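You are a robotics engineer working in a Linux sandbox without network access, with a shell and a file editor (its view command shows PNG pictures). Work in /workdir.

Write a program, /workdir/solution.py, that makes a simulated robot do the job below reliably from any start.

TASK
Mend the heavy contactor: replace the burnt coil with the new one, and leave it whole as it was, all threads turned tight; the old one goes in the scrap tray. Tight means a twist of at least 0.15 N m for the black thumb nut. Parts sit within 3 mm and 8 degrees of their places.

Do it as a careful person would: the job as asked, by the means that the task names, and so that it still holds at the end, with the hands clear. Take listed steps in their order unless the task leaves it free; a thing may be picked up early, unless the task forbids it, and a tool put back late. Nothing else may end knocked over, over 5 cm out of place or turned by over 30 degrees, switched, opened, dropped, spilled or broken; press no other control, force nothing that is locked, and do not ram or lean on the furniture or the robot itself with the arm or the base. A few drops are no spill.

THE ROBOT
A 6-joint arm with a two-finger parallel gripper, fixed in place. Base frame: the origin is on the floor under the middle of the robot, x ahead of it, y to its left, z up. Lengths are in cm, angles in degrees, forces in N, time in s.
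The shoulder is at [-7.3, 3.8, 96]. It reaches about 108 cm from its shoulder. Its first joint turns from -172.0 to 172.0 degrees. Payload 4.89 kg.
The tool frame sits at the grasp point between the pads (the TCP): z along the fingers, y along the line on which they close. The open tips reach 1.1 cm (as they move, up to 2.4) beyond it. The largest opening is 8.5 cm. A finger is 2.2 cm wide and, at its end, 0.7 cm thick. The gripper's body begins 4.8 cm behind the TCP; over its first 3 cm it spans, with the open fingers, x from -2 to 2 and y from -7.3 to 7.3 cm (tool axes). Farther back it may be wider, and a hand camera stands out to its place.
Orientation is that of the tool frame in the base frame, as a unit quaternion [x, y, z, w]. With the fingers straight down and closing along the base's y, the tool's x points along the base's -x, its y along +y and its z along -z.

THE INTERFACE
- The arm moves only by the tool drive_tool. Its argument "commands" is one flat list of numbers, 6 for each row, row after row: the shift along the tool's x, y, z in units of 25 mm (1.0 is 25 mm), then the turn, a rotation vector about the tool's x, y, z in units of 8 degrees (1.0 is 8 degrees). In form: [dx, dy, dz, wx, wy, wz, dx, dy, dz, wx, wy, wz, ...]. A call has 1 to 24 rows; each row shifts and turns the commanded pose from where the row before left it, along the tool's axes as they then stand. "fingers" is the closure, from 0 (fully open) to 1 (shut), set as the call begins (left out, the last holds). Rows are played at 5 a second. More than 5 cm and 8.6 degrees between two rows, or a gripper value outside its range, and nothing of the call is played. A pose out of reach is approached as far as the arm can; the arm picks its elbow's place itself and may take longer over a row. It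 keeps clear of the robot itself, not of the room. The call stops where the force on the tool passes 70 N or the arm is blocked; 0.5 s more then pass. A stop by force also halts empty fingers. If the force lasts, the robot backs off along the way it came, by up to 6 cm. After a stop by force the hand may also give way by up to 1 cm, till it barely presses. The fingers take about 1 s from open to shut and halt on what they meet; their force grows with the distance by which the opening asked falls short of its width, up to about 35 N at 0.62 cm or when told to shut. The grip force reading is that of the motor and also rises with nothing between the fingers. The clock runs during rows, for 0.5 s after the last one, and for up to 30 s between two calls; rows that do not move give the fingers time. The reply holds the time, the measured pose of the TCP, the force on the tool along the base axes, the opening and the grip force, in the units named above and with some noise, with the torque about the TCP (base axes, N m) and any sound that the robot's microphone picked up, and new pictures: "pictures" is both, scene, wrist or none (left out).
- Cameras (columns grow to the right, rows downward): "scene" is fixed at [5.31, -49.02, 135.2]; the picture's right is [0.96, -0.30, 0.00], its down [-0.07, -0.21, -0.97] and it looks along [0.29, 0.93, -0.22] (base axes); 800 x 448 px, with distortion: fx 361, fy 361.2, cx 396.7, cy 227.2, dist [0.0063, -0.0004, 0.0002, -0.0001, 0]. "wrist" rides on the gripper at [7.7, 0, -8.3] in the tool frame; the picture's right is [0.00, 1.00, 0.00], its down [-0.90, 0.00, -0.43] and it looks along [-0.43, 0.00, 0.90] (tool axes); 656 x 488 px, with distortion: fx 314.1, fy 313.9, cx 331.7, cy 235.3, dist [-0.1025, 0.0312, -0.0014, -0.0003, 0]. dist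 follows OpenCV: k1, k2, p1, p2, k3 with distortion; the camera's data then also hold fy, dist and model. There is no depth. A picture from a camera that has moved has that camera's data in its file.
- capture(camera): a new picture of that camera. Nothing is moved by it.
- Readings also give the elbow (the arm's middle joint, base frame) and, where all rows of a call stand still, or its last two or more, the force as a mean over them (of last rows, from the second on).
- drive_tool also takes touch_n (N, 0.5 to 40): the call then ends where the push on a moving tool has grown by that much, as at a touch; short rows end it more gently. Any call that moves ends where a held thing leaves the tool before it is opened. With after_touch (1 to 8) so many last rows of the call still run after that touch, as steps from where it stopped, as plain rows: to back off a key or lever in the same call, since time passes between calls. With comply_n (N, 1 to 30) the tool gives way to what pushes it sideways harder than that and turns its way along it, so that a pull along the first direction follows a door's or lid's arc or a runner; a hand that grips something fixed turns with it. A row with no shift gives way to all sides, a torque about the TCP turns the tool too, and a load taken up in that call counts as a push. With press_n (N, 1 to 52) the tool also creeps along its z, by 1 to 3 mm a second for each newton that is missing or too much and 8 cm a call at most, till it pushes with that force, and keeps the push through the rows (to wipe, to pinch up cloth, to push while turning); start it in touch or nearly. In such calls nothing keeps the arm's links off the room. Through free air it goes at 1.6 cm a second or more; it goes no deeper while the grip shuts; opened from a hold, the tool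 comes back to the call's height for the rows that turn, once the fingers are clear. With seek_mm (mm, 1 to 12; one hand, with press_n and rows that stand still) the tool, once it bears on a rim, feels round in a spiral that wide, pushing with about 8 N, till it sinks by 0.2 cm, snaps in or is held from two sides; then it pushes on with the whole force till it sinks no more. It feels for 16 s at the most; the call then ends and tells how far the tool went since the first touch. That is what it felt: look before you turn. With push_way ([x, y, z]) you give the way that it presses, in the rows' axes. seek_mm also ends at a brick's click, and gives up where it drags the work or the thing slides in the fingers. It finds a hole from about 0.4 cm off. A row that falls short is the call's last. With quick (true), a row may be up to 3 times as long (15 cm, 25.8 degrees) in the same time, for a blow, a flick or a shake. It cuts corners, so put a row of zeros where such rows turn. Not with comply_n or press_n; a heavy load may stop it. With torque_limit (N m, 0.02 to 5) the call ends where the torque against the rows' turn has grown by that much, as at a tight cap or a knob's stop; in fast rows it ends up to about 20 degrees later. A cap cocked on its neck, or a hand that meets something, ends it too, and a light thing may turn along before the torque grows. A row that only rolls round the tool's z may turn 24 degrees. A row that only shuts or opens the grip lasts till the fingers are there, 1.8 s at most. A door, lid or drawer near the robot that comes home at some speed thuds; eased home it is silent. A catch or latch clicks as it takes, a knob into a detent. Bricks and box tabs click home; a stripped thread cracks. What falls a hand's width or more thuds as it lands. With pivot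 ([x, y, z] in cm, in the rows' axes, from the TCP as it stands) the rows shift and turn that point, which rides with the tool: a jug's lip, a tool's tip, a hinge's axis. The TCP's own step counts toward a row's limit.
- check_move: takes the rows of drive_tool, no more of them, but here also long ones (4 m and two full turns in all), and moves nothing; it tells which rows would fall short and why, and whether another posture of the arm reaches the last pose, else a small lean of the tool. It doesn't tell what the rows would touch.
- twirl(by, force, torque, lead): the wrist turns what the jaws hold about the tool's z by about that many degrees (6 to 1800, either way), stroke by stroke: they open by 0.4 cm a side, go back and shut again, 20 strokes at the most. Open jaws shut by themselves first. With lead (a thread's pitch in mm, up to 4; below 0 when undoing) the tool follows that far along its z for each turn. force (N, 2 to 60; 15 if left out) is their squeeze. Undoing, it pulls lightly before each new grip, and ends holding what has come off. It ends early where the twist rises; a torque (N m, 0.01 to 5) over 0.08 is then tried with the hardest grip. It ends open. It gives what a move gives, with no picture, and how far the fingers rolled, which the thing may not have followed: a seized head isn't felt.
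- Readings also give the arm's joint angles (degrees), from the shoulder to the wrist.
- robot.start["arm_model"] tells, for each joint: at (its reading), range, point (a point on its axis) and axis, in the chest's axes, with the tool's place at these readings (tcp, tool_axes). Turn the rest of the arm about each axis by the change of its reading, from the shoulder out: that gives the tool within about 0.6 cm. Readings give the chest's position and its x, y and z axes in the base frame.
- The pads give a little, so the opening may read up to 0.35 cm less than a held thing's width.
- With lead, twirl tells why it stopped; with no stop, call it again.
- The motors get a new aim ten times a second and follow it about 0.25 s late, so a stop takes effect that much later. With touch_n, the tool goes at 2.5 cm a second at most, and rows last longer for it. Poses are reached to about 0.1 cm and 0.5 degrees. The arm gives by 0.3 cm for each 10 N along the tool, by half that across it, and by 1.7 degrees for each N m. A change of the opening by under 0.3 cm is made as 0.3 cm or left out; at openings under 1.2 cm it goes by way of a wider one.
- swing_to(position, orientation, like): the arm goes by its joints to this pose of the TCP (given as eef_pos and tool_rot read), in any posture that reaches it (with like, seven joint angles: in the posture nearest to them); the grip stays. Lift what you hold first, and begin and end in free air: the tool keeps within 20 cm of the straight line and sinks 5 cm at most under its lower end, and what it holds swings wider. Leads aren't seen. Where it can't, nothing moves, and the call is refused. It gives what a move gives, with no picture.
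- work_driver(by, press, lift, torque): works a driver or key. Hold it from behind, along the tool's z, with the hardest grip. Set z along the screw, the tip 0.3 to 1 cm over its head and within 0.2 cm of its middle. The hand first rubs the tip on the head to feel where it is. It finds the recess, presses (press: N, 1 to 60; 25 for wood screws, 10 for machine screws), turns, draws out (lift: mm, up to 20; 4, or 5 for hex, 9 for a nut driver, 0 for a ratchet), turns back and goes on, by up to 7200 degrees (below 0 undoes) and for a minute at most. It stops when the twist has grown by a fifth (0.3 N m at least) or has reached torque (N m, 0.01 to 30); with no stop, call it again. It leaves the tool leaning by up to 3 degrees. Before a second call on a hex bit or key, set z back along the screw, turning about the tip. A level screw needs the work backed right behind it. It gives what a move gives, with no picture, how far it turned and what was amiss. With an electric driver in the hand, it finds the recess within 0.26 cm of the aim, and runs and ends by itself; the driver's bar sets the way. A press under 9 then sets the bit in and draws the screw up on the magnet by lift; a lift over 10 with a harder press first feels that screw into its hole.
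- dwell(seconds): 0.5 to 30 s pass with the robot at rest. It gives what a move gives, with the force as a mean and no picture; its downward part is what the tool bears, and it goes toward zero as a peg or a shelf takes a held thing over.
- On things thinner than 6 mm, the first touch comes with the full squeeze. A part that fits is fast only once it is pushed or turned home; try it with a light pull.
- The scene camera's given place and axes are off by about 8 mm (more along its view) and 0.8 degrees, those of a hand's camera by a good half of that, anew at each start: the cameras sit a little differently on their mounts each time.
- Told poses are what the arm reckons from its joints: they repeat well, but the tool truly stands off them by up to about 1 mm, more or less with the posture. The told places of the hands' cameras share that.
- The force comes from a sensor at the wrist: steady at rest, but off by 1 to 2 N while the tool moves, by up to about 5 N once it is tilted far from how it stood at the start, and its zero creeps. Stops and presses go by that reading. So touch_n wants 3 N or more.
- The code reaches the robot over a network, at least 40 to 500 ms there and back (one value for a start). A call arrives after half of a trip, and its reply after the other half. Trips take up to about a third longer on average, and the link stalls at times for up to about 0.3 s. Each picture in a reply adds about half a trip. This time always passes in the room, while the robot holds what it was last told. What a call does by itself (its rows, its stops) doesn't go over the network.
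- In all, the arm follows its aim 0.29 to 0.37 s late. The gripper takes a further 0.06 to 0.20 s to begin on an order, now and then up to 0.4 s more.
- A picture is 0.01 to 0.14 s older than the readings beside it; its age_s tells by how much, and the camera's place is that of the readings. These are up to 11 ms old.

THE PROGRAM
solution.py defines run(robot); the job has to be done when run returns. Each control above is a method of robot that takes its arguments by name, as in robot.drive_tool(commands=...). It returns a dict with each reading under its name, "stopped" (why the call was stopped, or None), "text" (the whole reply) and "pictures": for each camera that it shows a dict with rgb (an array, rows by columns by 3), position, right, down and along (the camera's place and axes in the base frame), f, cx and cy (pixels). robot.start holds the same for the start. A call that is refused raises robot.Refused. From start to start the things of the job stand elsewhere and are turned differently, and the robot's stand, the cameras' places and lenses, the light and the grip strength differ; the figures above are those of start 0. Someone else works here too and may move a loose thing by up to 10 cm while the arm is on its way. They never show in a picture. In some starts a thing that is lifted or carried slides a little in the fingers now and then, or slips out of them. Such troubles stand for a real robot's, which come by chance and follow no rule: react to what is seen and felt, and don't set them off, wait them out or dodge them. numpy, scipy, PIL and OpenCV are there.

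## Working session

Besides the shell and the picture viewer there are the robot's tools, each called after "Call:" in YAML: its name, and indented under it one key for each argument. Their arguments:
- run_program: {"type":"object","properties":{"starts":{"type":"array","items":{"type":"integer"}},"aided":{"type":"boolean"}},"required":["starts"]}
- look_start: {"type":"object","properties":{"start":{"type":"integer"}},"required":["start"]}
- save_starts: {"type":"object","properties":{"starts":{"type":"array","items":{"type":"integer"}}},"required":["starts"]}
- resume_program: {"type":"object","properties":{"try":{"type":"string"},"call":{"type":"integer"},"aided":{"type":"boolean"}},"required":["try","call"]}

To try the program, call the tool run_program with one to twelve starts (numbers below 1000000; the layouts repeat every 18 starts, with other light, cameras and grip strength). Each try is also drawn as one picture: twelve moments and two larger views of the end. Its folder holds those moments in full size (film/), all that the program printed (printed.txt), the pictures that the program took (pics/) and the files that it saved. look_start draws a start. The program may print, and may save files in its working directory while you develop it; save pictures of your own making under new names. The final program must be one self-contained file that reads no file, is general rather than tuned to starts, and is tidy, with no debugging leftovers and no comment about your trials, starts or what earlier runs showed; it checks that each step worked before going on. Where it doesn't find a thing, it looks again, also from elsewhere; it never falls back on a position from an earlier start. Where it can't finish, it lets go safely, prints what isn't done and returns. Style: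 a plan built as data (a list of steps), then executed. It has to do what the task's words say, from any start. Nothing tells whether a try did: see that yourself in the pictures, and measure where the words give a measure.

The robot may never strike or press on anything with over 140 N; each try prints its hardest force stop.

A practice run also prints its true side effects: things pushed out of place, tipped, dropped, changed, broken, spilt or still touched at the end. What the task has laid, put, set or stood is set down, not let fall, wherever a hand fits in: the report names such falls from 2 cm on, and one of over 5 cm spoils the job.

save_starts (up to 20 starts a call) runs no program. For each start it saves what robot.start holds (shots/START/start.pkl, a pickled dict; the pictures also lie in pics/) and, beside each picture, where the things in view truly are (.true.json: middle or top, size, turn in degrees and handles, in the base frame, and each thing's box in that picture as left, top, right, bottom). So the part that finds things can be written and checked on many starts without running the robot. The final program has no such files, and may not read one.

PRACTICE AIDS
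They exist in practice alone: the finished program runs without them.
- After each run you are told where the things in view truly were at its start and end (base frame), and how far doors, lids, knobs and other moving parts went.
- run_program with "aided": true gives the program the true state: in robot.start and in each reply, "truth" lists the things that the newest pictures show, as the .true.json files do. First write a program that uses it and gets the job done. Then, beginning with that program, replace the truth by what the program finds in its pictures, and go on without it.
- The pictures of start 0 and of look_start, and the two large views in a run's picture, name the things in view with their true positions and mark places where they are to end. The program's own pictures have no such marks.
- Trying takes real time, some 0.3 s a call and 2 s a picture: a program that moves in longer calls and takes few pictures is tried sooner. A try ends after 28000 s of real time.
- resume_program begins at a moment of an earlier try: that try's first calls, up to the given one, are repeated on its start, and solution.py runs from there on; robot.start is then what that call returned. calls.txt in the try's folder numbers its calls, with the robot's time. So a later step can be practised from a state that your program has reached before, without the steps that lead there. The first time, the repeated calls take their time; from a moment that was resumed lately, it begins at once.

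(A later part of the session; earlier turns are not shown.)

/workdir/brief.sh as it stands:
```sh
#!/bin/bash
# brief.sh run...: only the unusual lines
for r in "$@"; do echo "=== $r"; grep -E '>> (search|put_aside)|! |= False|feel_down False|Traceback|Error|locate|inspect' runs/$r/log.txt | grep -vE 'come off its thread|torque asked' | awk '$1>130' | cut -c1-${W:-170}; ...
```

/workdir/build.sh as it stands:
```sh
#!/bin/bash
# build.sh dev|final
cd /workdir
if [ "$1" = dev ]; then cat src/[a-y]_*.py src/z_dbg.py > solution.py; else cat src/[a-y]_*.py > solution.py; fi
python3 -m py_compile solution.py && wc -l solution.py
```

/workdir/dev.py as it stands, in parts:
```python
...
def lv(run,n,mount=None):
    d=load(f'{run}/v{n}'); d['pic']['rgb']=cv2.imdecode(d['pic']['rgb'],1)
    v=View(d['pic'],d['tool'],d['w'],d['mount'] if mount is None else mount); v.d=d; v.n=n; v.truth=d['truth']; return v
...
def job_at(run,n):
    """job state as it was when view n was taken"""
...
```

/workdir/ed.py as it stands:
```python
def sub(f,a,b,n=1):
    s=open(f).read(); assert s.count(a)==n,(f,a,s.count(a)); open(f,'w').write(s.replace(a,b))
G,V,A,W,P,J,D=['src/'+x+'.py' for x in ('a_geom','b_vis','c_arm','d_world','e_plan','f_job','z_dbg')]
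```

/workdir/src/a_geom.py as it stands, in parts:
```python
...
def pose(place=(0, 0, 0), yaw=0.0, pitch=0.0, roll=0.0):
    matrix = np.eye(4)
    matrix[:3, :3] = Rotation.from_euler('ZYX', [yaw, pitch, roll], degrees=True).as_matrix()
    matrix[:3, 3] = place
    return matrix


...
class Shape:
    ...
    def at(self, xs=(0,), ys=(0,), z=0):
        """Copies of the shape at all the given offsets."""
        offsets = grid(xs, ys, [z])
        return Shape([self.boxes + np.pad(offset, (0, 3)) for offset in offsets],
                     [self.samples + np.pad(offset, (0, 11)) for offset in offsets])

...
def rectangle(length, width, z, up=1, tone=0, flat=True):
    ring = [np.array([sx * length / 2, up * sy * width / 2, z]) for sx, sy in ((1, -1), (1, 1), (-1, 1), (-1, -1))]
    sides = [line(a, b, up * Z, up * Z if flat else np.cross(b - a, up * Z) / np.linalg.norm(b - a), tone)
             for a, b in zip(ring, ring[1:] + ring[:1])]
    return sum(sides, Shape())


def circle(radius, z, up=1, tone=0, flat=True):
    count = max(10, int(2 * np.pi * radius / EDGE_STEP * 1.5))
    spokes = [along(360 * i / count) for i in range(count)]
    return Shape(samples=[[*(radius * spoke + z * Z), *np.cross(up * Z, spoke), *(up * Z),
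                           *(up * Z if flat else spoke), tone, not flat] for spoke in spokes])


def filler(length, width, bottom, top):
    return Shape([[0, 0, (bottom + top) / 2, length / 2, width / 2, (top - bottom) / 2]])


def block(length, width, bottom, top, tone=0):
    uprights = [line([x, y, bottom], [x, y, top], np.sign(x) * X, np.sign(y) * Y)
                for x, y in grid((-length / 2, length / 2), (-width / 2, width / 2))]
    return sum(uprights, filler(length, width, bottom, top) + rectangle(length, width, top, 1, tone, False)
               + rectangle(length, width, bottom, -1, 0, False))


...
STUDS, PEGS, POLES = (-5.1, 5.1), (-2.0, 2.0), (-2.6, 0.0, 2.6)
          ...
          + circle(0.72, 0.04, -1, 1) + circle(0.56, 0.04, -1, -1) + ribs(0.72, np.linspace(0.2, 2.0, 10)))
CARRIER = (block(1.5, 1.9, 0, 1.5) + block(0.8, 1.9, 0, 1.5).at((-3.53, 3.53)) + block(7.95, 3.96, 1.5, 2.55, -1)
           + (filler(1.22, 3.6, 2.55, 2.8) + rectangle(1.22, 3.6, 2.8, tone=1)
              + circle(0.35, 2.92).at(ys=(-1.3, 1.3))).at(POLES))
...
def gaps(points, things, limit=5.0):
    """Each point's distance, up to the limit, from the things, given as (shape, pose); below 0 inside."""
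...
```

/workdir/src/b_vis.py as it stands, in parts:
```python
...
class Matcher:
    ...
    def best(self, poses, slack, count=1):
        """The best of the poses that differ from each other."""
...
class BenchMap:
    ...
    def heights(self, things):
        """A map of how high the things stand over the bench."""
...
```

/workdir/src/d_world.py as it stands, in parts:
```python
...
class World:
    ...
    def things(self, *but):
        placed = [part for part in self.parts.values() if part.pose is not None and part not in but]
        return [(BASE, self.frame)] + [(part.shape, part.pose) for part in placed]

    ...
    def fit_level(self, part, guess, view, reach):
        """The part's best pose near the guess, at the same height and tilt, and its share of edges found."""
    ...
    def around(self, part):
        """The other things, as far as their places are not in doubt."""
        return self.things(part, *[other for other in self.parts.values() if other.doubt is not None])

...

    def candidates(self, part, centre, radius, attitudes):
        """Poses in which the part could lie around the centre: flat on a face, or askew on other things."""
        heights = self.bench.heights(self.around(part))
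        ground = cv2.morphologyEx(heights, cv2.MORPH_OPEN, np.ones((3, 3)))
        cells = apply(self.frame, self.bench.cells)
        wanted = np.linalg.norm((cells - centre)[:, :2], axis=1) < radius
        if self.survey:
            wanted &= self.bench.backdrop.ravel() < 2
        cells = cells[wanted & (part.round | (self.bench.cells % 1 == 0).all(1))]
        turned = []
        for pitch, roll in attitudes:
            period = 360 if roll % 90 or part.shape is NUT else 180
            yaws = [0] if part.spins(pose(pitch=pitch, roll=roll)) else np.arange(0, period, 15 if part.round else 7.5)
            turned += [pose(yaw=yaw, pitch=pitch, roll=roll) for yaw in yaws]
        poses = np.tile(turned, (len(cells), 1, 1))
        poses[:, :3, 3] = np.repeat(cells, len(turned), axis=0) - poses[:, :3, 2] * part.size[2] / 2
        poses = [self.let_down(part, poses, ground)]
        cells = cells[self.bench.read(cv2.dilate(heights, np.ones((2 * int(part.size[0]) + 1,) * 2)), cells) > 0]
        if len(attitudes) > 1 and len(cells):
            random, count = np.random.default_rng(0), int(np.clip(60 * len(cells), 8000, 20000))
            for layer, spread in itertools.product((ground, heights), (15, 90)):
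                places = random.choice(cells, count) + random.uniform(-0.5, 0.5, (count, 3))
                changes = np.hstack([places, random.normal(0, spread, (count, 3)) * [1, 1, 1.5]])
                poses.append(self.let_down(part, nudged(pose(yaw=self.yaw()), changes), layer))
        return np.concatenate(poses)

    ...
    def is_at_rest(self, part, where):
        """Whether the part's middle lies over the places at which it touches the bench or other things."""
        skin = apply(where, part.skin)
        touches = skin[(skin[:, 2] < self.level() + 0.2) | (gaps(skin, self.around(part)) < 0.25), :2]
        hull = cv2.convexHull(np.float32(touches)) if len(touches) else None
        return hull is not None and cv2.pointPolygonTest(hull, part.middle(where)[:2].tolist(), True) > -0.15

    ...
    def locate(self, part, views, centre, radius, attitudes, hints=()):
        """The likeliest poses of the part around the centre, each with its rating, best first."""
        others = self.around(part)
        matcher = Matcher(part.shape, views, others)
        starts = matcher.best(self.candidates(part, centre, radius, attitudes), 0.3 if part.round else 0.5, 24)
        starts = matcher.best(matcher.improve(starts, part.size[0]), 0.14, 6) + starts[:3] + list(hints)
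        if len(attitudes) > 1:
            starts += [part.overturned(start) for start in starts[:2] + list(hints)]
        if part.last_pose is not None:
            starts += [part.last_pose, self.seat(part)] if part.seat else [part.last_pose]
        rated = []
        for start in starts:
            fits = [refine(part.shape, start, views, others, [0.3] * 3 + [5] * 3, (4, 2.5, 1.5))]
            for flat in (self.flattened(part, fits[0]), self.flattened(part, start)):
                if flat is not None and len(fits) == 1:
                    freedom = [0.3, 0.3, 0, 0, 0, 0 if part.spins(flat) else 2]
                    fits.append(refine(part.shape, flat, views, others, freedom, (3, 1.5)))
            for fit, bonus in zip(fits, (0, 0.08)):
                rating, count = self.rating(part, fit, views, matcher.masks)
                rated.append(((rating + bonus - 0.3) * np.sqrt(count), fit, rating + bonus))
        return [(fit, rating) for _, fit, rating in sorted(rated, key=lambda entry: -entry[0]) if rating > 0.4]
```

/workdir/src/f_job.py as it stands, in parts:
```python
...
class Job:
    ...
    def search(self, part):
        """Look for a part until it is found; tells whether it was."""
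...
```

```bash
cd /workdir && python3 - <<'EOF'
from ed import *
sub(G,"CARRIER = (block(1.5, 1.9, 0, 1.5) + block(0.8, 1.9, 0, 1.5).at((-3.53, 3.53)) + block(7.95, 3.96, 1.5, 2.55, -1)\n",
"CARRIER = (block(1.56, 1.96, 0.05, 1.5) + block(0.8, 1.96, 0.05, 1.5).at((-3.53, 3.53)) + block(7.95, 3.96, 1.5, 2.55)\n")
sub(W,"""        heights = self.bench.heights(self.around(part))
        ground = cv2.morphologyEx(heights, cv2.MORPH_OPEN, np.ones((3, 3)))
""","""        heights = self.bench.heights(things)
        ground = cv2.morphologyEx(heights, cv2.MORPH_OPEN, np.ones((3, 3)))
""")
sub(W,"def candidates(self, part, centre, radius, attitudes):","def candidates(self, part, things, centre, radius, attitudes):")
sub(W,'''"""Poses in which the part could lie around the centre: flat on a face, or askew on other things."""''','''"""Poses in which the part could lie around the centre: flat on a face, or askew on the things."""''')
sub(W,"""        starts = matcher.best(self.candidates(part, centre, radius, attitudes), 0.3 if part.round else 0.5, 24)
""","""        grounds = [others] if len(others) == len(self.things(part)) else [others, self.things(part)]
        poses = np.concatenate([self.candidates(part, things, centre, radius, attitudes) for things in grounds])
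        starts = matcher.best(poses, 0.3 if part.round else 0.5, 24)
""")
sub(W,"(gaps(skin, self.around(part)) < 0.25), :2]","(gaps(skin, self.things(part)) < 0.25), :2]")
EOF
grep -n "candidates(" src/*.py t*.py | head; time python3 tl.py
```

```text
src/d_world.py:152:    def candidates(self, part, things, centre, radius, attitudes):
src/d_world.py:226:        poses = np.concatenate([self.candidates(part, things, centre, radius, attitudes) for things in grounds])
t28.py:7:C=w.candidates(p,p.last_pose[:3,3],14,p.attitudes); print(len(C))
doubts [] 011_start103 left spring (50, 51) 5.8s <-7.43 2.89 0.80 y27.8 t0.0>0.81 <-7.42 2.88 0.80 y-4.3 t0.0>0.81 <-7.42 2.88 0.80 y-29.7 t0.0>0.81
doubts [] 011_start103 left spring (52, 53) 3.9s <-7.42 2.88 0.80 y-50.0 t0.0>0.94 <-7.42 2.88 0.80 y6.1 t0.0>0.94 <-7.42 2.88 0.80 y-27.0 t0.0>0.94
doubts [] 011_start103 right nut (71, 72) 7.7s <-11.51 3.61 1.41 y-109.2 t180.0>0.84 <-11.51 3.61 1.41 y30.8 t180.0>0.84 <-11.52 3.58 0.00 y32.8 t0.0>0.89
doubts [] 011_start103 right nut (73, 74) 3.6s <-11.52 3.61 1.41 y52.1 t180.0>0.79 <-11.52 3.61 1.41 y32.2 t180.0>0.79 <-11.53 3.61 1.41 y62.6 t180.0>0.79
doubts [] 011_start103 right nut (77, 78) 7.9s <7.91 -4.48 1.52 y-44.5 t90.0>0.56 <12.49 1.99 1.52 y-134.9 t90.0>0.43 <12.54 2.27 2.53 y-134.8 t83.6>0.41
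doubts [] 011_start103 right nut (85, 86, 87, 88) 25.0s 
doubts [] 011_start107 magnet carrier (48, 49) 7.8s <-11.23 -10.05 2.80 y3.4 t180.0>0.70 <-11.23 -10.05 2.80 y-176.7 t180.0>0.70 <-11.24 -10.05 2.80 y-176.7 t180.0>0.69
doubts [] 011_start107 magnet carrier (50, 51) 4.6s <-11.18 -10.12 -0.05 y-177.2 t0.0>0.96 <-11.18 -10.12 -0.05 y-177.2 t0.0>0.96 <-11.18 -10.12 -0.05 y2.8 t0.0>0.96
doubts [] 011_start101 new coil (46, 47) 7.0s <-4.68 -14.23 0.00 y101.2 t0.0>0.93 <-4.68 -14.23 0.00 y101.2 t0.0>0.93 <-4.68 -14.23 0.00 y101.2 t0.0>0.93
doubts [] 011_start105 new coil (38, 39) 7.5s <24.38 10.08 0.00 y129.7 t0.0>0.84 <24.38 10.08 0.00 y-50.2 t0.0>0.84 <24.38 10.08 0.00 y129.8 t0.0>0.84
doubts [] 011_start100 left nut (14, 15) 7.6s <-5.12 0.03 10.80 y6.1 t0.0>1.12 <-5.12 0.03 10.80 y-52.6 t0.0>1.11 <-5.12 0.03 10.80 y-8.2 t0.0>1.11
doubts [] 011_start100 left nut (16, 17) 3.6s <-5.06 0.01 10.80 y120.1 t0.0>1.14 <-5.06 0.00 10.80 y-7.0 t0.0>1.13 <-5.06 0.01 10.80 y-8.3 t0.0>1.13
doubts [] 010_start9 left spring (30, 31) 5.2s <-2.00 0.00 4.60 y11.8 t0.0>1.02 <-2.00 0.00 4.60 y11.8 t0.0>1.02 <-2.00 0.01 4.60 y14.2 t0.0>1.02
doubts [] 010_start9 left spring (32, 33) 3.5s <-2.01 0.00 4.60 y82.9 t0.0>1.05 <-2.01 0.00 4.60 y82.8 t0.0>1.05 <-2.01 0.00 4.60 y-22.6 t0.0>1.03
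doubts [] 011_start105 arc cover (58, 59) 7.1s <4.07 9.09 0.00 y-0.3 t0.0>0.96 <4.07 9.10 0.00 y-0.4 t0.0>0.95 <4.07 9.10 0.00 y-0.4 t0.0>0.95
doubts ['arc cover', 'left nut', 'right nut'] 011_start105 scrap tray (1, 2, 3, 4) 11.7s <17.72 -7.28 0.00 y179.7 t0.0>0.68 <17.76 -7.19 0.11 y179.3 t2.3>0.53 <16.73 -8.30 0.00 y89.7 t0.0>0.52
doubts ['arc cover', 'right nut'] 011_start104 scrap tray (1, 2, 3, 4) 12.4s <1.07 12.04 0.00 y177.3 t0.0>0.62 <1.08 12.18 -0.14 y177.0 t0.9>0.56 <1.19 11.34 0.80 y177.4 t0.0>0.53
real	2m17.729s
user	2m18.852s
sys	0m0.680s
```

```bash
cd /workdir && cat > t37.py <<'EOF'
# carrier confirm: new vs old model on recorded views with truth
from dev import *
import os,re
OLD=(block(1.5, 1.9, 0, 1.5) + block(0.8, 1.9, 0, 1.5).at((-3.53, 3.53)) + block(7.95, 3.96, 1.5, 2.55, -1)
           + (filler(1.22, 3.6, 2.55, 2.8) + rectangle(1.22, 3.6, 2.8, tone=1)
              + circle(0.35, 2.92).at(ys=(-1.3, 1.3))).at(POLES))
for r in ['015_start%d'%i for i in (300,301,303,304,306,307,308,309,310,311)]:
    out=[]
    for l in open(f'runs/{r}/log.txt'):
        m=re.search(r'fit_level magnet carrier <(\S+) (\S+) (\S+) y(\S+) t(\S+)> v(\d+)',l)
        if not m or float(m[5])>3: continue
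        n=int(m[6]); j=job_at(r,n); w=j.world; p=w.parts['magnet carrier']; v=lv(r,n,j.arm.mount)
        g=w.frame@pose([float(m[i]) for i in (1,2,3)],float(m[4]))
        res=[]
        for s in (OLD,CARRIER):
            p.shape=s; res.append(w.fit_level(p,g,v,0.6))
        out.append('%.2f>%.2f(%.2f)'%(res[0][1],res[1][1],np.linalg.norm((res[0][0]-res[1][0])[:3,3])))
    print(r,' '.join(out),flush=True)
EOF
time python3 t37.py
```

```text
015_start300 0.75>0.82(0.00) 0.80>0.87(0.00) 0.95>0.95(0.00) 0.94>0.94(0.00) 0.88>0.90(0.00) 0.75>0.84(0.00)
015_start301 0.79>0.85(0.00) 0.85>0.89(0.00) 0.96>0.96(0.00) 0.96>0.96(0.00) 0.88>0.90(0.00) 0.99>0.98(0.00) 0.95>0.95(0.00) 0.88>0.89(0.00) 0.95>0.95(0.00) 0.88>0.91(0.00) 0.78>0.83(0.00)
015_start303 0.76>0.83(0.00) 0.85>0.87(0.00) 0.95>0.95(0.00) 0.92>0.95(0.00) 0.85>0.90(0.00) 0.79>0.85(0.00)
015_start304 0.68>0.74(0.01) 0.77>0.80(0.00) 0.89>0.90(0.00) 0.90>0.91(0.00) 0.82>0.84(0.00) 0.65>0.72(0.01)
015_start306 0.78>0.83(0.00) 0.84>0.86(0.00) 0.92>0.95(0.01) 0.94>0.95(0.00) 0.84>0.88(0.00) 0.76>0.82(0.00)
015_start307 0.75>0.82(0.00) 0.86>0.89(0.00) 0.95>0.95(0.00) 0.97>0.96(0.00) 0.88>0.91(0.00) 0.97>0.97(0.00) 0.88>0.90(0.00) 0.74>0.83(0.00)
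015_start308 0.80>0.87(0.00) 0.85>0.87(0.00) 0.96>0.97(0.00) 0.96>0.96(0.00) 0.88>0.89(0.00) 0.79>0.85(0.00)
015_start309 0.83>0.87(0.00) 0.85>0.88(0.00) 0.97>0.96(0.00) 0.95>0.95(0.00) 0.87>0.89(0.00) 0.84>0.87(0.00)
015_start310 0.79>0.82(0.00) 0.84>0.85(0.00) 0.97>0.97(0.00) 0.01>0.03(0.17) 0.96>0.96(0.00) 0.87>0.87(0.00) 0.81>0.85(0.00)
015_start311 0.73>0.79(0.01) 0.78>0.80(0.00) 0.93>0.93(0.00) 0.92>0.92(0.00) 0.82>0.86(0.00) 0.71>0.79(0.00)
real	0m32.034s
user	0m31.731s
sys	0m0.304s
```

```bash
cd /workdir && rm -f cfg.json extra.py && ./build.sh dev && awk 'length>120{print FILENAME": "FNR": "length}' src/[a-y]_*.py
```

```text
1753 solution.py
src/e_plan.py: 186: 121
```

Call:
run_program:
  starts: [500,501,502,503,504,505,506,507,508,509,510,511]
  aided: false

```text
start 500: the program ran to its end; ended at 1206 s after 174 calls; force stops 0; side effects: none; picture: runs/019_start500/film.png
truly, at the start (base frame, cm): new coil middle [75.8, 38.6, 75.7], turned 4.0 degrees; terminal head middle [60.1, 51.6, 82.2], turned -45.0 degrees; arc cover middle [60.1, 51.6, 84.1], turned -45.0 degrees; black thumb nut middle [56.5, 55.2, 85.5], turned -45.0 degrees; black thumb nut middle [63.7, 48.0, 85.5], turned -45.0 degrees; burnt coil middle [60.1, 51.6, 77.5], turned -45.0 degrees; scrap tray top [70.0, 58.7, 74.4], turned -48.0 degrees
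truly, at the end (base frame, cm): new coil middle [60.1, 51.6, 77.5], turned -45.0 degrees; terminal head middle [60.2, 51.6, 82.2], turned -45.0 degrees; arc cover middle [60.1, 51.7, 84.1], turned -45.0 degrees; black thumb nut middle [56.5, 55.2, 85.5], turned -38.0 degrees; black thumb nut middle [63.7, 48.0, 85.5], turned -40.0 degrees; burnt coil middle [70.1, 58.7, 76.1], turned -47.0 degrees; scrap tray top [70.0, 58.7, 74.4], turned -48.0 degrees; scrap tray middle [70.0, 58.7, 75.3], turned 132.0 degrees; contactor leaflet middle [85.8, 71.3, 87.3], turned -37.0 degrees; switch cam middle [42.3, 91.8, 74.6], turned -45.0 degrees
The coil is replaced and the contactor is whole and tight again.

start 501: the program ran to its end; ended at 1176 s after 178 calls; force stops 0; side effects: none; picture: runs/019_start501/film.png
truly, at the start (base frame, cm): new coil middle [69.4, -48.4, 75.7], turned -138.0 degrees; return spring middle [64.0, -29.0, 79.7], turned -90.0 degrees; return spring middle [64.0, -33.0, 79.7], turned -90.0 degrees; magnet carrier middle [64.0, -31.0, 80.8], turned -90.0 degrees; terminal head middle [64.0, -31.0, 82.2], turned -90.0 degrees; arc cover middle [64.0, -31.0, 84.1], turned -90.0 degrees; black thumb nut middle [64.0, -25.9, 85.5], turned -90.0 degrees; black thumb nut middle [64.0, -36.1, 85.5], turned -90.0 degrees; burnt coil middle [64.0, -31.0, 77.5], turned -90.0 degrees; scrap tray top [57.5, -49.0, 74.4], turned 90.0 degrees
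truly, at the end (base frame, cm): new coil middle [64.0, -31.0, 77.5], turned -90.0 degrees; terminal head middle [64.0, -30.9, 82.2], turned -90.0 degrees; arc cover middle [64.1, -31.0, 84.1], turned -90.0 degrees; black thumb nut middle [64.0, -25.9, 85.5], turned 90.0 degrees; black thumb nut middle [64.0, -36.1, 85.5], turned 93.0 degrees; burnt coil middle [57.5, -48.9, 76.1], turned -90.0 degrees; scrap tray top [57.5, -49.0, 74.4], turned 90.0 degrees; contactor leaflet middle [89.7, -37.9, 87.3], turned -82.0 degrees; scrap tray middle [57.5, -49.0, 75.3], turned -90.0 degrees; switch cam middle [79.8, 10.0, 74.6], turned -90.0 degrees
The coil is replaced and the contactor is whole and tight again.

start 502: the program ran to its end; ended at 1186 s after 185 calls; force stops 0; side effects: none; picture: runs/019_start502/film.png
truly, at the start (base frame, cm): new coil middle [78.2, 12.7, 75.7], turned 90.0 degrees; terminal head middle [67.2, 9.2, 82.2], turned -45.0 degrees; arc cover middle [67.2, 9.2, 84.1], turned -45.0 degrees; black thumb nut middle [63.6, 12.8, 85.5], turned -45.0 degrees; black thumb nut middle [70.8, 5.6, 85.5], turned -45.0 degrees; burnt coil middle [67.2, 9.2, 77.5], turned -45.0 degrees; scrap tray top [75.3, -8.1, 74.4], turned 135.0 degrees; scrap tray middle [75.3, -8.1, 75.3], turned -45.0 degrees
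truly, at the end (base frame, cm): new coil middle [67.2, 9.2, 77.5], turned 135.0 degrees; terminal head middle [67.2, 9.2, 82.2], turned -45.0 degrees; arc cover middle [67.2, 9.2, 84.1], turned -45.0 degrees; black thumb nut middle [63.6, 12.8, 85.5], turned -39.0 degrees; black thumb nut middle [70.8, 5.6, 85.5], turned -54.0 degrees; burnt coil middle [75.3, -8.2, 76.1], turned -45.0 degrees; scrap tray top [75.3, -8.1, 74.4], turned 135.0 degrees; scrap tray middle [75.3, -8.1, 75.3], turned -45.0 degrees; contactor leaflet middle [90.8, 26.7, 87.3], turned -39.0 degrees; switch cam middle [49.4, 49.4, 74.6], turned -45.0 degrees
The coil is replaced and the contactor is whole and tight again.

start 503: the program ran to its end; ended at 1311 s after 204 calls; force stops 0; side effects: none; picture: runs/019_start503/film.png
truly, at the start (base frame, cm): new coil middle [80.2, -5.8, 75.7], turned -129.0 degrees; terminal head middle [69.0, 14.0, 82.2], turned -90.0 degrees; arc cover middle [69.0, 14.0, 84.1], turned -90.0 degrees; black thumb nut middle [69.0, 19.1, 85.5], turned -90.0 degrees; black thumb nut middle [69.0, 8.9, 85.5], turned -90.0 degrees; burnt coil middle [69.0, 14.0, 77.5], turned -90.0 degrees; scrap tray top [62.5, -4.0, 74.4], turned 90.0 degrees; grey lead middle [64.4, -21.1, 74.3]; red lead middle [64.4, -31.3, 74.3]
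truly, at the end (base frame, cm): new coil middle [69.0, 14.0, 77.5], turned -90.0 degrees; terminal head middle [69.0, 14.0, 82.2], turned -90.0 degrees; arc cover middle [69.0, 14.0, 84.1], turned -90.0 degrees; black thumb nut middle [69.0, 19.1, 85.5], turned -122.0 degrees; black thumb nut middle [69.0, 8.9, 85.5], turned -57.0 degrees; burnt coil middle [62.5, -4.0, 76.1], turned -90.0 degrees; scrap tray top [62.5, -4.0, 74.4], turned 90.0 degrees; scrap tray middle [62.5, -4.0, 75.3], turned -90.0 degrees; contactor leaflet middle [101.9, 9.5, 87.3], turned -74.0 degrees; switch cam middle [84.8, 55.0, 74.6], turned -90.0 degrees
The coil is replaced and the contactor is whole and tight again.

start 504: the program ran to its end; ended at 1201 s after 180 calls; force stops 0; side effects: none; picture: runs/019_start504/film.png
truly, at the start (base frame, cm): new coil middle [54.8, 44.5, 75.7], turned 132.0 degrees; terminal head middle [67.2, 51.6, 82.2], turned -45.0 degrees; arc cover middle [67.2, 51.6, 84.1], turned -45.0 degrees; black thumb nut middle [63.6, 55.2, 85.5], turned -45.0 degrees; black thumb nut middle [70.8, 48.0, 85.5], turned -45.0 degrees; burnt coil middle [67.2, 51.6, 77.5], turned -45.0 degrees; scrap tray top [75.3, 34.3, 74.4], turned 135.0 degrees
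truly, at the end (base frame, cm): new coil middle [67.2, 51.6, 77.5], turned 135.0 degrees; terminal head middle [67.2, 51.7, 82.2], turned -45.0 degrees; arc cover middle [67.2, 51.6, 84.1], turned -45.0 degrees; black thumb nut middle [63.6, 55.2, 85.5], turned -45.0 degrees; black thumb nut middle [70.8, 48.0, 85.5], turned 138.0 degrees; burnt coil middle [75.3, 34.3, 76.1], turned -45.0 degrees; scrap tray top [75.3, 34.3, 74.4], turned 135.0 degrees; scrap tray middle [75.3, 34.3, 75.3], turned -45.0 degrees; contactor leaflet middle [91.3, 70.3, 87.3], turned -40.0 degrees; switch cam middle [49.4, 91.8, 74.6], turned -45.0 degrees
The coil is replaced and the contactor is whole and tight again.

start 505: the program ran to its end; ended at 1408 s after 246 calls; force stops 0; side effects: none; picture: runs/019_start505/film.png
truly, at the start (base frame, cm): new coil middle [80.5, -56.6, 75.7], turned 31.0 degrees; terminal head middle [72.8, -46.0, 82.2], turned -135.0 degrees; arc cover middle [72.8, -46.0, 84.1], turned -135.0 degrees; black thumb nut middle [76.4, -42.4, 85.5], turned -135.0 degrees; black thumb nut middle [69.2, -49.6, 85.5], turned -135.0 degrees; burnt coil middle [72.8, -46.0, 77.5], turned -135.0 degrees; scrap tray top [55.5, -54.1, 74.4], turned 45.0 degrees; scrap tray middle [55.5, -54.1, 75.3], turned -135.0 degrees; grey lead middle [44.7, -67.5, 74.3]
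truly, at the end (base frame, cm): new coil middle [72.8, -46.0, 77.5], turned 45.0 degrees; terminal head middle [72.9, -45.9, 82.2], turned -135.0 degrees; arc cover middle [72.8, -45.9, 84.1], turned -135.0 degrees; black thumb nut middle [76.4, -42.4, 85.5], turned 40.0 degrees; black thumb nut middle [69.2, -49.6, 85.5], turned 50.0 degrees; burnt coil middle [55.6, -54.0, 76.1], turned -135.0 degrees; scrap tray top [55.5, -54.1, 74.4], turned 45.0 degrees; scrap tray middle [55.5, -54.1, 75.3], turned -135.0 degrees; contactor leaflet middle [90.2, -73.5, 87.3], turned -128.0 degrees; switch cam middle [113.0, -28.1, 74.6], turned -135.0 degrees
The coil is replaced and the contactor is whole and tight again.

start 506: the program ran to its end; ended at 1420 s after 225 calls; force stops 0; side effects: none; picture: runs/019_start506/film.png
truly, at the start (base frame, cm): new coil middle [82.9, 8.1, 75.7], turned -170.0 degrees; terminal head middle [74.0, 19.0, 82.2], turned -90.0 degrees; arc cover middle [74.0, 19.0, 84.1], turned -90.0 degrees; black thumb nut middle [74.0, 24.1, 85.5], turned -90.0 degrees; black thumb nut middle [74.0, 13.9, 85.5], turned -90.0 degrees; burnt coil middle [74.0, 19.0, 77.5], turned -90.0 degrees; scrap tray top [67.5, 1.0, 74.4], turned 90.0 degrees
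truly, at the end (base frame, cm): new coil middle [74.0, 19.0, 77.5], turned -90.0 degrees; terminal head middle [74.0, 19.0, 82.2], turned -90.0 degrees; arc cover middle [74.0, 19.0, 84.1], turned -90.0 degrees; black thumb nut middle [74.0, 24.1, 85.5], turned -83.0 degrees; black thumb nut middle [74.0, 13.9, 85.5], turned -87.0 degrees; burnt coil middle [67.5, 0.9, 76.1], turned -90.0 degrees; scrap tray top [67.5, 1.0, 74.4], turned 90.0 degrees; scrap tray middle [67.5, 1.0, 75.3], turned -90.0 degrees; contactor leaflet middle [103.5, 13.3, 87.3], turned -79.0 degrees; switch cam middle [89.8, 60.0, 74.6], turned -90.0 degrees
The coil is replaced and the contactor is whole and tight again.

start 507: the program ran to its end; ended at 1270 s after 187 calls; force stops 0; side effects: none; picture: runs/019_start507/film.png
truly, at the start (base frame, cm): new coil middle [87.9, 31.5, 75.7], turned 24.0 degrees; terminal head middle [74.2, 30.4, 82.2], turned -45.0 degrees; arc cover middle [74.2, 30.4, 84.1], turned -45.0 degrees; black thumb nut middle [70.6, 34.0, 85.5], turned -45.0 degrees; black thumb nut middle [77.9, 26.8, 85.5], turned -45.0 degrees; burnt coil middle [74.2, 30.4, 77.5], turned -45.0 degrees; scrap tray top [82.4, 13.1, 74.4], turned 135.0 degrees
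truly, at the end (base frame, cm): new coil middle [74.3, 30.4, 77.5], turned -45.0 degrees; terminal head middle [74.2, 30.5, 82.2], turned -45.0 degrees; arc cover middle [74.3, 30.4, 84.1], turned -45.0 degrees; black thumb nut middle [70.6, 34.0, 85.5], turned 132.0 degrees; black thumb nut middle [77.9, 26.8, 85.5], turned -49.0 degrees; burnt coil middle [82.4, 13.2, 76.1], turned -45.0 degrees; scrap tray top [82.4, 13.1, 74.4], turned 135.0 degrees; scrap tray middle [82.4, 13.1, 75.3], turned -45.0 degrees; contactor leaflet middle [102.6, 42.7, 87.3], turned -53.0 degrees; switch cam middle [56.4, 70.6, 74.6], turned -45.0 degrees
The coil is replaced and the contactor is whole and tight again.

start 508: the program ran to its end; ended at 1227 s after 191 calls; force stops 0; side effects: none; picture: runs/019_start508/film.png
truly, at the start (base frame, cm): new coil middle [82.7, 45.7, 75.7], turned 122.0 degrees; terminal head middle [67.2, 44.5, 82.2], turned -45.0 degrees; arc cover middle [67.2, 44.5, 84.1], turned -45.0 degrees; black thumb nut middle [63.6, 48.2, 85.5], turned -45.0 degrees; black thumb nut middle [70.8, 40.9, 85.5], turned -45.0 degrees; burnt coil middle [67.2, 44.5, 77.5], turned -45.0 degrees; scrap tray top [75.3, 27.2, 74.4], turned 135.0 degrees
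truly, at the end (base frame, cm): new coil middle [67.2, 44.5, 77.5], turned 135.0 degrees; terminal head middle [67.2, 44.5, 82.2], turned -45.0 degrees; arc cover middle [67.2, 44.5, 84.1], turned -45.0 degrees; black thumb nut middle [63.6, 48.2, 85.5], turned 134.0 degrees; black thumb nut middle [70.8, 40.9, 85.5], turned 131.0 degrees; burnt coil middle [75.4, 27.2, 76.1], turned -45.0 degrees; scrap tray top [75.3, 27.2, 74.4], turned 135.0 degrees; scrap tray middle [75.3, 27.2, 75.3], turned -45.0 degrees; contactor leaflet middle [97.4, 59.5, 87.3], turned -51.0 degrees; switch cam middle [49.4, 84.7, 74.6], turned -45.0 degrees
The coil is replaced and the contactor is whole and tight again.

start 509: the program ran to its end; ended at 1228 s after 197 calls; force stops 0; side effects: none; picture: runs/019_start509/film.png
truly, at the start (base frame, cm): new coil middle [81.0, 39.0, 75.7], turned -109.0 degrees; terminal head middle [67.2, 44.5, 82.2], turned -45.0 degrees; arc cover middle [67.2, 44.5, 84.1], turned -45.0 degrees; black thumb nut middle [63.6, 48.2, 85.5], turned -45.0 degrees; black thumb nut middle [70.8, 40.9, 85.5], turned -45.0 degrees; burnt coil middle [67.2, 44.5, 77.5], turned -45.0 degrees; scrap tray top [75.3, 27.2, 74.4], turned 135.0 degrees; scrap tray middle [75.3, 27.2, 75.3], turned -45.0 degrees
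truly, at the end (base frame, cm): new coil middle [67.2, 44.5, 77.5], turned -45.0 degrees; terminal head middle [67.2, 44.6, 82.2], turned -45.0 degrees; arc cover middle [67.2, 44.6, 84.1], turned -45.0 degrees; black thumb nut middle [63.6, 48.2, 85.5], turned 146.0 degrees; black thumb nut middle [70.8, 40.9, 85.5], turned 142.0 degrees; burnt coil middle [75.3, 27.3, 76.1], turned -45.0 degrees; scrap tray top [75.3, 27.2, 74.4], turned 135.0 degrees; scrap tray middle [75.3, 27.2, 75.3], turned -45.0 degrees; contactor leaflet middle [91.0, 59.1, 87.3], turned -57.0 degrees; switch cam middle [49.4, 84.7, 74.6], turned -45.0 degrees
The coil is replaced and the contactor is whole and tight again.

start 510: the program ran to its end; ended at 1270 s after 204 calls; force stops 0; side effects: none; picture: runs/019_start510/film.png
truly, at the start (base frame, cm): new coil middle [54.0, 71.4, 75.7], turned 73.0 degrees; terminal head middle [46.0, 65.8, 82.2], turned -45.0 degrees; arc cover middle [46.0, 65.8, 84.1], turned -45.0 degrees; black thumb nut middle [42.4, 69.4, 85.5], turned -45.0 degrees; black thumb nut middle [49.6, 62.2, 85.5], turned -45.0 degrees; burnt coil middle [46.0, 65.8, 77.5], turned -45.0 degrees; scrap tray top [54.1, 48.4, 74.4], turned 135.0 degrees
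truly, at the end (base frame, cm): new coil middle [46.0, 65.8, 77.5], turned 135.0 degrees; terminal head middle [45.9, 65.8, 82.2], turned -45.0 degrees; arc cover middle [45.9, 65.8, 84.1], turned -45.0 degrees; black thumb nut middle [42.4, 69.4, 85.5], turned 154.0 degrees; black thumb nut middle [49.6, 62.2, 85.5], turned 134.0 degrees; burnt coil middle [54.1, 48.5, 76.1], turned -45.0 degrees; scrap tray top [54.1, 48.4, 74.4], turned 135.0 degrees; scrap tray middle [54.1, 48.4, 75.3], turned -45.0 degrees; contactor leaflet middle [75.9, 79.1, 87.3], turned -56.0 degrees; switch cam middle [28.1, 105.9, 74.6], turned -45.0 degrees
The coil is replaced and the contactor is whole and tight again.

start 511: the program ran to its end; ended at 1268 s after 176 calls; force stops 0; side effects: none; picture: runs/019_start511/film.png
truly, at the start (base frame, cm): new coil middle [73.9, -20.0, 75.7], turned 52.0 degrees; terminal head middle [64.0, -11.0, 82.2], turned -90.0 degrees; arc cover middle [64.0, -11.0, 84.1], turned -90.0 degrees; black thumb nut middle [64.0, -5.9, 85.5], turned -90.0 degrees; black thumb nut middle [64.0, -16.1, 85.5], turned -90.0 degrees; burnt coil middle [64.0, -11.0, 77.5], turned -90.0 degrees; scrap tray top [57.5, -29.0, 74.4], turned 90.0 degrees; scrap tray middle [57.5, -29.0, 75.3], turned -90.0 degrees; grey lead middle [59.4, -46.1, 74.3]; grey plug middle [72.2, -43.7, 74.6], turned -90.0 degrees
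truly, at the end (base frame, cm): new coil middle [64.1, -11.0, 77.5], turned 90.0 degrees; terminal head middle [64.0, -10.9, 82.2], turned -90.0 degrees; arc cover middle [64.0, -10.9, 84.1], turned -90.0 degrees; black thumb nut middle [64.0, -5.9, 85.5], turned -82.0 degrees; black thumb nut middle [64.0, -16.1, 85.5], turned -93.0 degrees; burnt coil middle [57.5, -29.0, 76.1], turned -90.0 degrees; scrap tray top [57.5, -29.0, 74.4], turned 90.0 degrees; scrap tray middle [57.5, -29.0, 75.3], turned -90.0 degrees; contactor leaflet middle [94.6, -16.6, 87.3], turned -99.0 degrees; switch cam middle [79.8, 30.0, 74.6], turned -90.0 degrees
The coil is replaced and the contactor is whole and tight again.
```

```bash
cd /workdir && cp -r src old/src_v5 && W=150 ./brief.sh $(ls runs | grep ^019_); grep -h "feel_height" runs/019_*/log.txt | awk '{print $(NF)}' | tr '\n' ' '; ls runs/019_start505 | grep -v pkl; cat runs/019_start505/printed.txt
```

```text
=== 019_start500
=== 019_start501
=== 019_start502
  662.8    pick right spring = False 
  662.8 >> search right spring
  674.2    locate right spring [v42 v43] = [[<-17.85 3.91 0.00 y-1 t0> 1.02] [<-17.85 3.91 0.00 y-1 t0> 1.02]] (4.7s)
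  688.3    locate right spring [v44 v45] = [[<-17.86 3.94 0.00 y8 t0> 1.00] [<-17.86 3.94 0.00 y12 t0> 1.00]] (2.3s)
  688.3    inspect right spring = True (2.6s)
=== 019_start503
  674.4    ! call 93 stopped in row 6: the held thing left the tool <0.05 -0.04 11.05 y-0 t180> w 3.68
  674.4    carry <18.02 -6.52 0.40 y0 t0> = False 
  674.4 >> put_aside
  677.9 >> search burnt coil
  688.2    locate burnt coil [v37 v38] = [[<0.06 0.01 1.80 y1 t0> 1.15] [<0.01 0.01 1.80 y1 t1> 1.08]] (6.3s)
  704.5    locate burnt coil [v39 v40] = [[<0.08 0.01 1.80 y1 t0> 1.13] [<0.08 0.01 1.80 y1 t0> 1.13]] (3.4s)
  704.5    inspect burnt coil = True (3.8s)
  872.5    ! call 158 stopped in row 9: the held thing left the tool <11.25 -0.06 9.81 y0 t180> w 1.47
  872.5    carry <5.10 -0.00 11.40 y-0 t0> = False 
  872.5 >> put_aside
  875.7 >> search right nut
  886.5    locate right nut [v66 v67] = [[<11.23 3.30 0.00 y83 t0> 1.07] [<11.23 3.30 0.00 y89 t0> 1.07]] (7.9s)
  904.4    locate right nut [v68 v69] = [[<11.23 3.28 0.00 y69 t0> 1.06] [<11.23 3.28 0.00 y78 t0> 1.06]] (4.3s)
  904.4    inspect right nut = True (4.6s)
=== 019_start504
=== 019_start505
  671.7    ! call 110 stopped in row 9: the held thing left the tool <0.06 6.71 10.05 y-180 t180> w 3.72
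  671.7    carry <0.00 0.00 1.80 y180 t0> = False 
  671.7 >> put_aside
  674.4 >> search new coil
  681.8    locate new coil [v42 v43] = [[<6.77 7.21 0.00 y-4 t0> 0.93] [<6.77 7.22 0.00 y-4 t0> 0.93]] (7.0s)
  696.1    locate new coil [v44 v45] = [[<6.77 7.22 0.00 y-4 t0> 1.01] [<6.77 7.22 0.00 y-4 t0> 1.01]] (3.8s)
  696.1    inspect new coil = True (4.1s)
  710.7    pick new coil = False 
  710.7 >> search new coil
  718.4    locate new coil [v47 v48] = [[<6.74 7.22 0.00 y-4 t0> 0.98] [<6.74 7.22 0.00 y176 t0> 0.98]] (6.7s)
  734.2    locate new coil [v49 v50] = [[<6.74 7.23 0.00 y-4 t0> 1.03] [<6.74 7.23 0.00 y-4 t0> 1.03]] (4.4s)
  734.2    inspect new coil = True (4.8s)
  750.0    pick new coil = False 
  750.0 >> search new coil
  757.8    locate new coil [v52 v53] = [[<6.78 7.23 0.00 y176 t0> 0.95] [<6.78 7.23 0.00 y-4 t0> 0.94]] (7.2s)
  774.1    locate new coil [v54 v55] = [[<6.75 7.23 0.00 y176 t0> 1.01] [<6.75 7.23 0.00 y-4 t0> 1.01]] (3.6s)
  774.1    inspect new coil = True (3.9s)
  788.7    pick new coil = False 
  788.7 >> search new coil
  796.4    locate new coil [v57 v58] = [[<6.77 7.21 0.00 y-4 t0> 0.98] [<6.77 7.21 0.00 y-4 t0> 0.98]] (7.2s)
  812.7    locate new coil [v59 v60] = [[<6.75 7.20 0.00 y-4 t0> 1.00] [<6.75 7.20 0.00 y176 t0> 1.00]] (3.9s)
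  812.7    inspect new coil = True (4.2s)
  829.4 >> search new coil
  838.8    locate new coil [v62 v63] = [[<7.72 10.62 0.00 y177 t0> 0.98] [<7.72 10.62 0.00 y177 t0> 0.98]] (7.9s)
  853.5    locate new coil [v64 v65] = [[<7.74 10.57 0.00 y177 t0> 0.99] [<7.74 10.57 0.00 y-3 t0> 0.99]] (3.5s)
  853.5    inspect new coil = True (3.8s)
  944.9    ! call 185 stopped in row 5: the held thing left the tool <-0.82 -10.22 6.70 y-180 t180> w 4.72
  944.9    carry <0.00 0.00 7.00 y0 t0> = False 
  944.9 >> put_aside
  947.8 >> search terminal head
  957.0    locate terminal head [v80 v81] = [[<-1.03 -10.97 0.00 y-180 t0> 1.05] [<-1.03 -10.97 0.00 y-180 t0> 1.05]] (8.6s)
  974.8    locate terminal head [v82 v83] = [[<-1.03 -10.98 0.00 y0 t0> 1.07] [<-1.03 -10.98 0.00 y0 t0> 1.07]] (5.8s)
  974.8    inspect terminal head = True (6.2s)
=== 019_start506
  306.6    ! call 28 stopped in row 12: the held thing left the tool <-10.74 -7.58 6.62 y4 t180> w 1.48
  306.6    carry <-11.00 -8.00 0.00 y0 t0> = False 
  306.6 >> put_aside
  310.1 >> search left nut
  321.2    locate left nut [v14 v15] = [[<-9.84 -4.91 0.00 y114 t0> 1.04] [<-9.84 -4.91 0.00 y-29 t0> 1.04]] (7.9s)
  339.2    locate left nut [v16 v17] = [[<-9.85 -4.90 0.00 y-5 t0> 1.05] [<-9.85 -4.90 0.00 y124 t0> 1.04]] (4.1s)
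  339.2    inspect left nut = True (4.5s)
  564.8    ! call 53 stopped in row 4: the held thing left the tool <0.01 0.05 16.09 y-0 t180> w 2.09
  564.8    carry <-1.00 11.00 0.00 y0 t0> = False 
  564.8 >> put_aside
  568.2 >> search arc cover
  578.8    locate arc cover [v23 v24] = [[<-0.03 0.05 9.40 y1 t0> 1.14] [<-0.03 0.05 9.40 y1 t0> 1.14]] (8.0s)
  596.8    locate arc cover [v25 v26] = [[<-0.04 0.05 9.40 y1 t0> 1.11] [<-0.04 0.05 9.40 y1 t0> 1.11]] (4.1s)
  596.8    inspect arc cover = True (4.5s)
  829.2    pick terminal head = False 
  829.2 >> search terminal head
  841.6    locate terminal head [v58 v59] = [[<-6.33 -9.94 0.00 y-1 t0> 1.05] [<-6.33 -9.94 0.00 y-1 t0> 1.05]] (6.9s)
  858.6    locate terminal head [v60 v61] = [[<-6.33 -9.94 0.00 y179 t0> 1.05] [<-6.33 -9.94 0.00 y-1 t0> 1.05]] (4.7s)
  858.6    inspect terminal head = True (5.0s)
  875.2    ! call 150 stopped in row 8: the held thing left the tool <-3.85 -6.05 13.55 y-1 t180> w 4.73
  875.2    carry <0.00 0.00 7.00 y0 t0> = False 
  875.2 >> put_aside
  879.1 >> search terminal head
  889.2    locate terminal head [v64 v65] = [[<-6.09 -9.15 0.00 y-179 t0> 1.07] [<-6.09 -9.15 0.00 y1 t0> 1.07]] (11.9s)
  911.4    locate terminal head [v66 v67] = [[<-6.09 -9.17 0.00 y-179 t0> 1.05] [<-6.09 -9.17 0.00 y-179 t0> 1.05]] (6.0s)
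  911.4    inspect terminal head = True (6.4s)
  911.4 >> search left nut
  927.8    locate left nut [v68 v69] = [[<-9.81 -4.58 0.00 y-33 t0> 1.06] [<-9.81 -4.58 0.00 y23 t0> 1.06]] (8.1s)
  946.1    locate left nut [v70 v71] = [[<-9.79 -4.58 0.00 y1 t0> 1.05] [<-9.79 -4.58 0.00 y53 t0> 1.05]] (4.4s)
  946.1    inspect left nut = True (4.8s)
=== 019_start507
  762.8 >> search arc cover
  773.7    locate arc cover [v48 v49] = [[<-10.92 9.04 0.00 y-179 t0> 1.05] [<-10.92 9.04 0.00 y1 t0> 1.05]] (6.8s)
  790.9    locate arc cover [v50 v51] = [[<-10.94 8.99 0.00 y-180 t0> 1.04] [<-10.94 9.01 0.00 y1 t0> 1.04]] (4.2s)
  790.9    inspect arc cover = True (4.5s)
=== 019_start508
  647.1    ! call 93 stopped in row 5: the held thing left the tool <-0.12 -0.00 11.02 y0 t180> w 3.67
  647.1    carry <17.96 -6.50 0.40 y-0 t0> = False 
  647.1 >> put_aside
  650.4 >> search burnt coil
  660.4    locate burnt coil [v38 v39] = [[<-0.01 0.00 1.80 y-0 t0> 1.11] [<-0.04 0.01 1.79 y-0 t1> 1.06]] (6.7s)
  677.7    locate burnt coil [v40 v41] = [[<0.01 0.02 1.80 y0 t0> 1.04] [<0.01 0.02 1.80 y0 t0> 1.03]] (3.8s)
  677.7    inspect burnt coil = True (4.1s)
=== 019_start509
  742.8    pick arc cover = False 
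  742.8 >> search arc cover
  754.0    locate arc cover [v54 v55] = [[<-13.27 12.29 -0.01 y-180 t6> 0.95] [<-12.86 12.21 0.80 y-180 t0> 0.69]] (6.6s)
  768.2    locate arc cover [v56 v57] = [[<-13.27 12.40 0.00 y0 t0> 1.04] [<-13.27 12.40 0.00 y-180 t0> 1.04]] (4.8s)
  768.2    inspect arc cover = True (5.1s)
  787.3    ! call 146 stopped in row 5: the held thing left the tool <-12.47 12.05 6.66 y-0 t180> w 2.12
  787.3    carry <0.00 0.00 9.40 y0 t0> = False 
  787.3 >> put_aside
  790.3 >> search arc cover
  797.3    locate arc cover [v60 v61] = [[<-13.20 12.39 0.00 y-179 t0> 1.04] [<-13.20 12.39 0.00 y-179 t0> 1.04]] (5.6s)
  810.4    locate arc cover [v62 v63] = [[<-13.21 12.38 0.00 y-179 t0> 1.03] [<-13.21 12.38 0.00 y-179 t0> 1.03]] (4.3s)
  810.4    inspect arc cover = True (4.6s)
=== 019_start510
  747.1    ! call 132 stopped in row 11: the held thing left the tool <-0.18 -1.07 15.68 y180 t180> w 4.68
  747.1    carry <0.00 0.00 7.00 y-0 t0> = False 
  747.1 >> put_aside
  750.4 >> search terminal head
  759.8    locate terminal head [v51 v52] = [[<-1.73 -12.03 0.00 y-144 t0> 1.02] [<-1.73 -12.03 0.00 y-144 t0> 1.02]] (7.6s)
  777.3    locate terminal head [v53 v54] = [[<-1.72 -12.01 0.00 y-144 t0> 1.03] [<-1.72 -12.01 0.00 y-144 t0> 1.03]] (4.9s)
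  777.3    inspect terminal head = True (5.2s)
  793.6    ! call 144 stopped in row 6: the held thing left the tool <-1.29 -10.87 6.34 y-153 t180> w 4.68
  793.6    carry <0.00 0.00 7.00 y-0 t0> = False 
  793.6 >> put_aside
  796.9 >> search terminal head
  806.5    locate terminal head [v57 v58] = [[<-1.18 -11.75 0.00 y43 t0> 1.06] [<-1.18 -11.75 0.00 y-137 t0> 1.06]] (6.9s)
  822.9    locate terminal head [v59 v60] = [[<-1.18 -11.74 0.00 y43 t0> 1.06] [<-1.18 -11.74 0.00 y-137 t0> 1.06]] (4.7s)
  822.9    inspect terminal head = True (5.0s)
=== 019_start511
-0.02 0.01 -0.01 -0.16 0.01 0.00 -0.71 0.00 -0.04 -0.03 0.03 0.01 -0.38 0.01 0.02 0.19 -0.01 0.01 -0.66 -0.01 0.00 -0.23 0.01 -0.00 -0.29 0.01 0.01 0.18 -0.00 -0.00 -0.46 0.01 -0.02 -0.19 -0.00 -0.01 calls.txt
film
film.png
log.txt
pics
printed.txt
solution.py
The coil is replaced and the contactor is whole and tight again.
```

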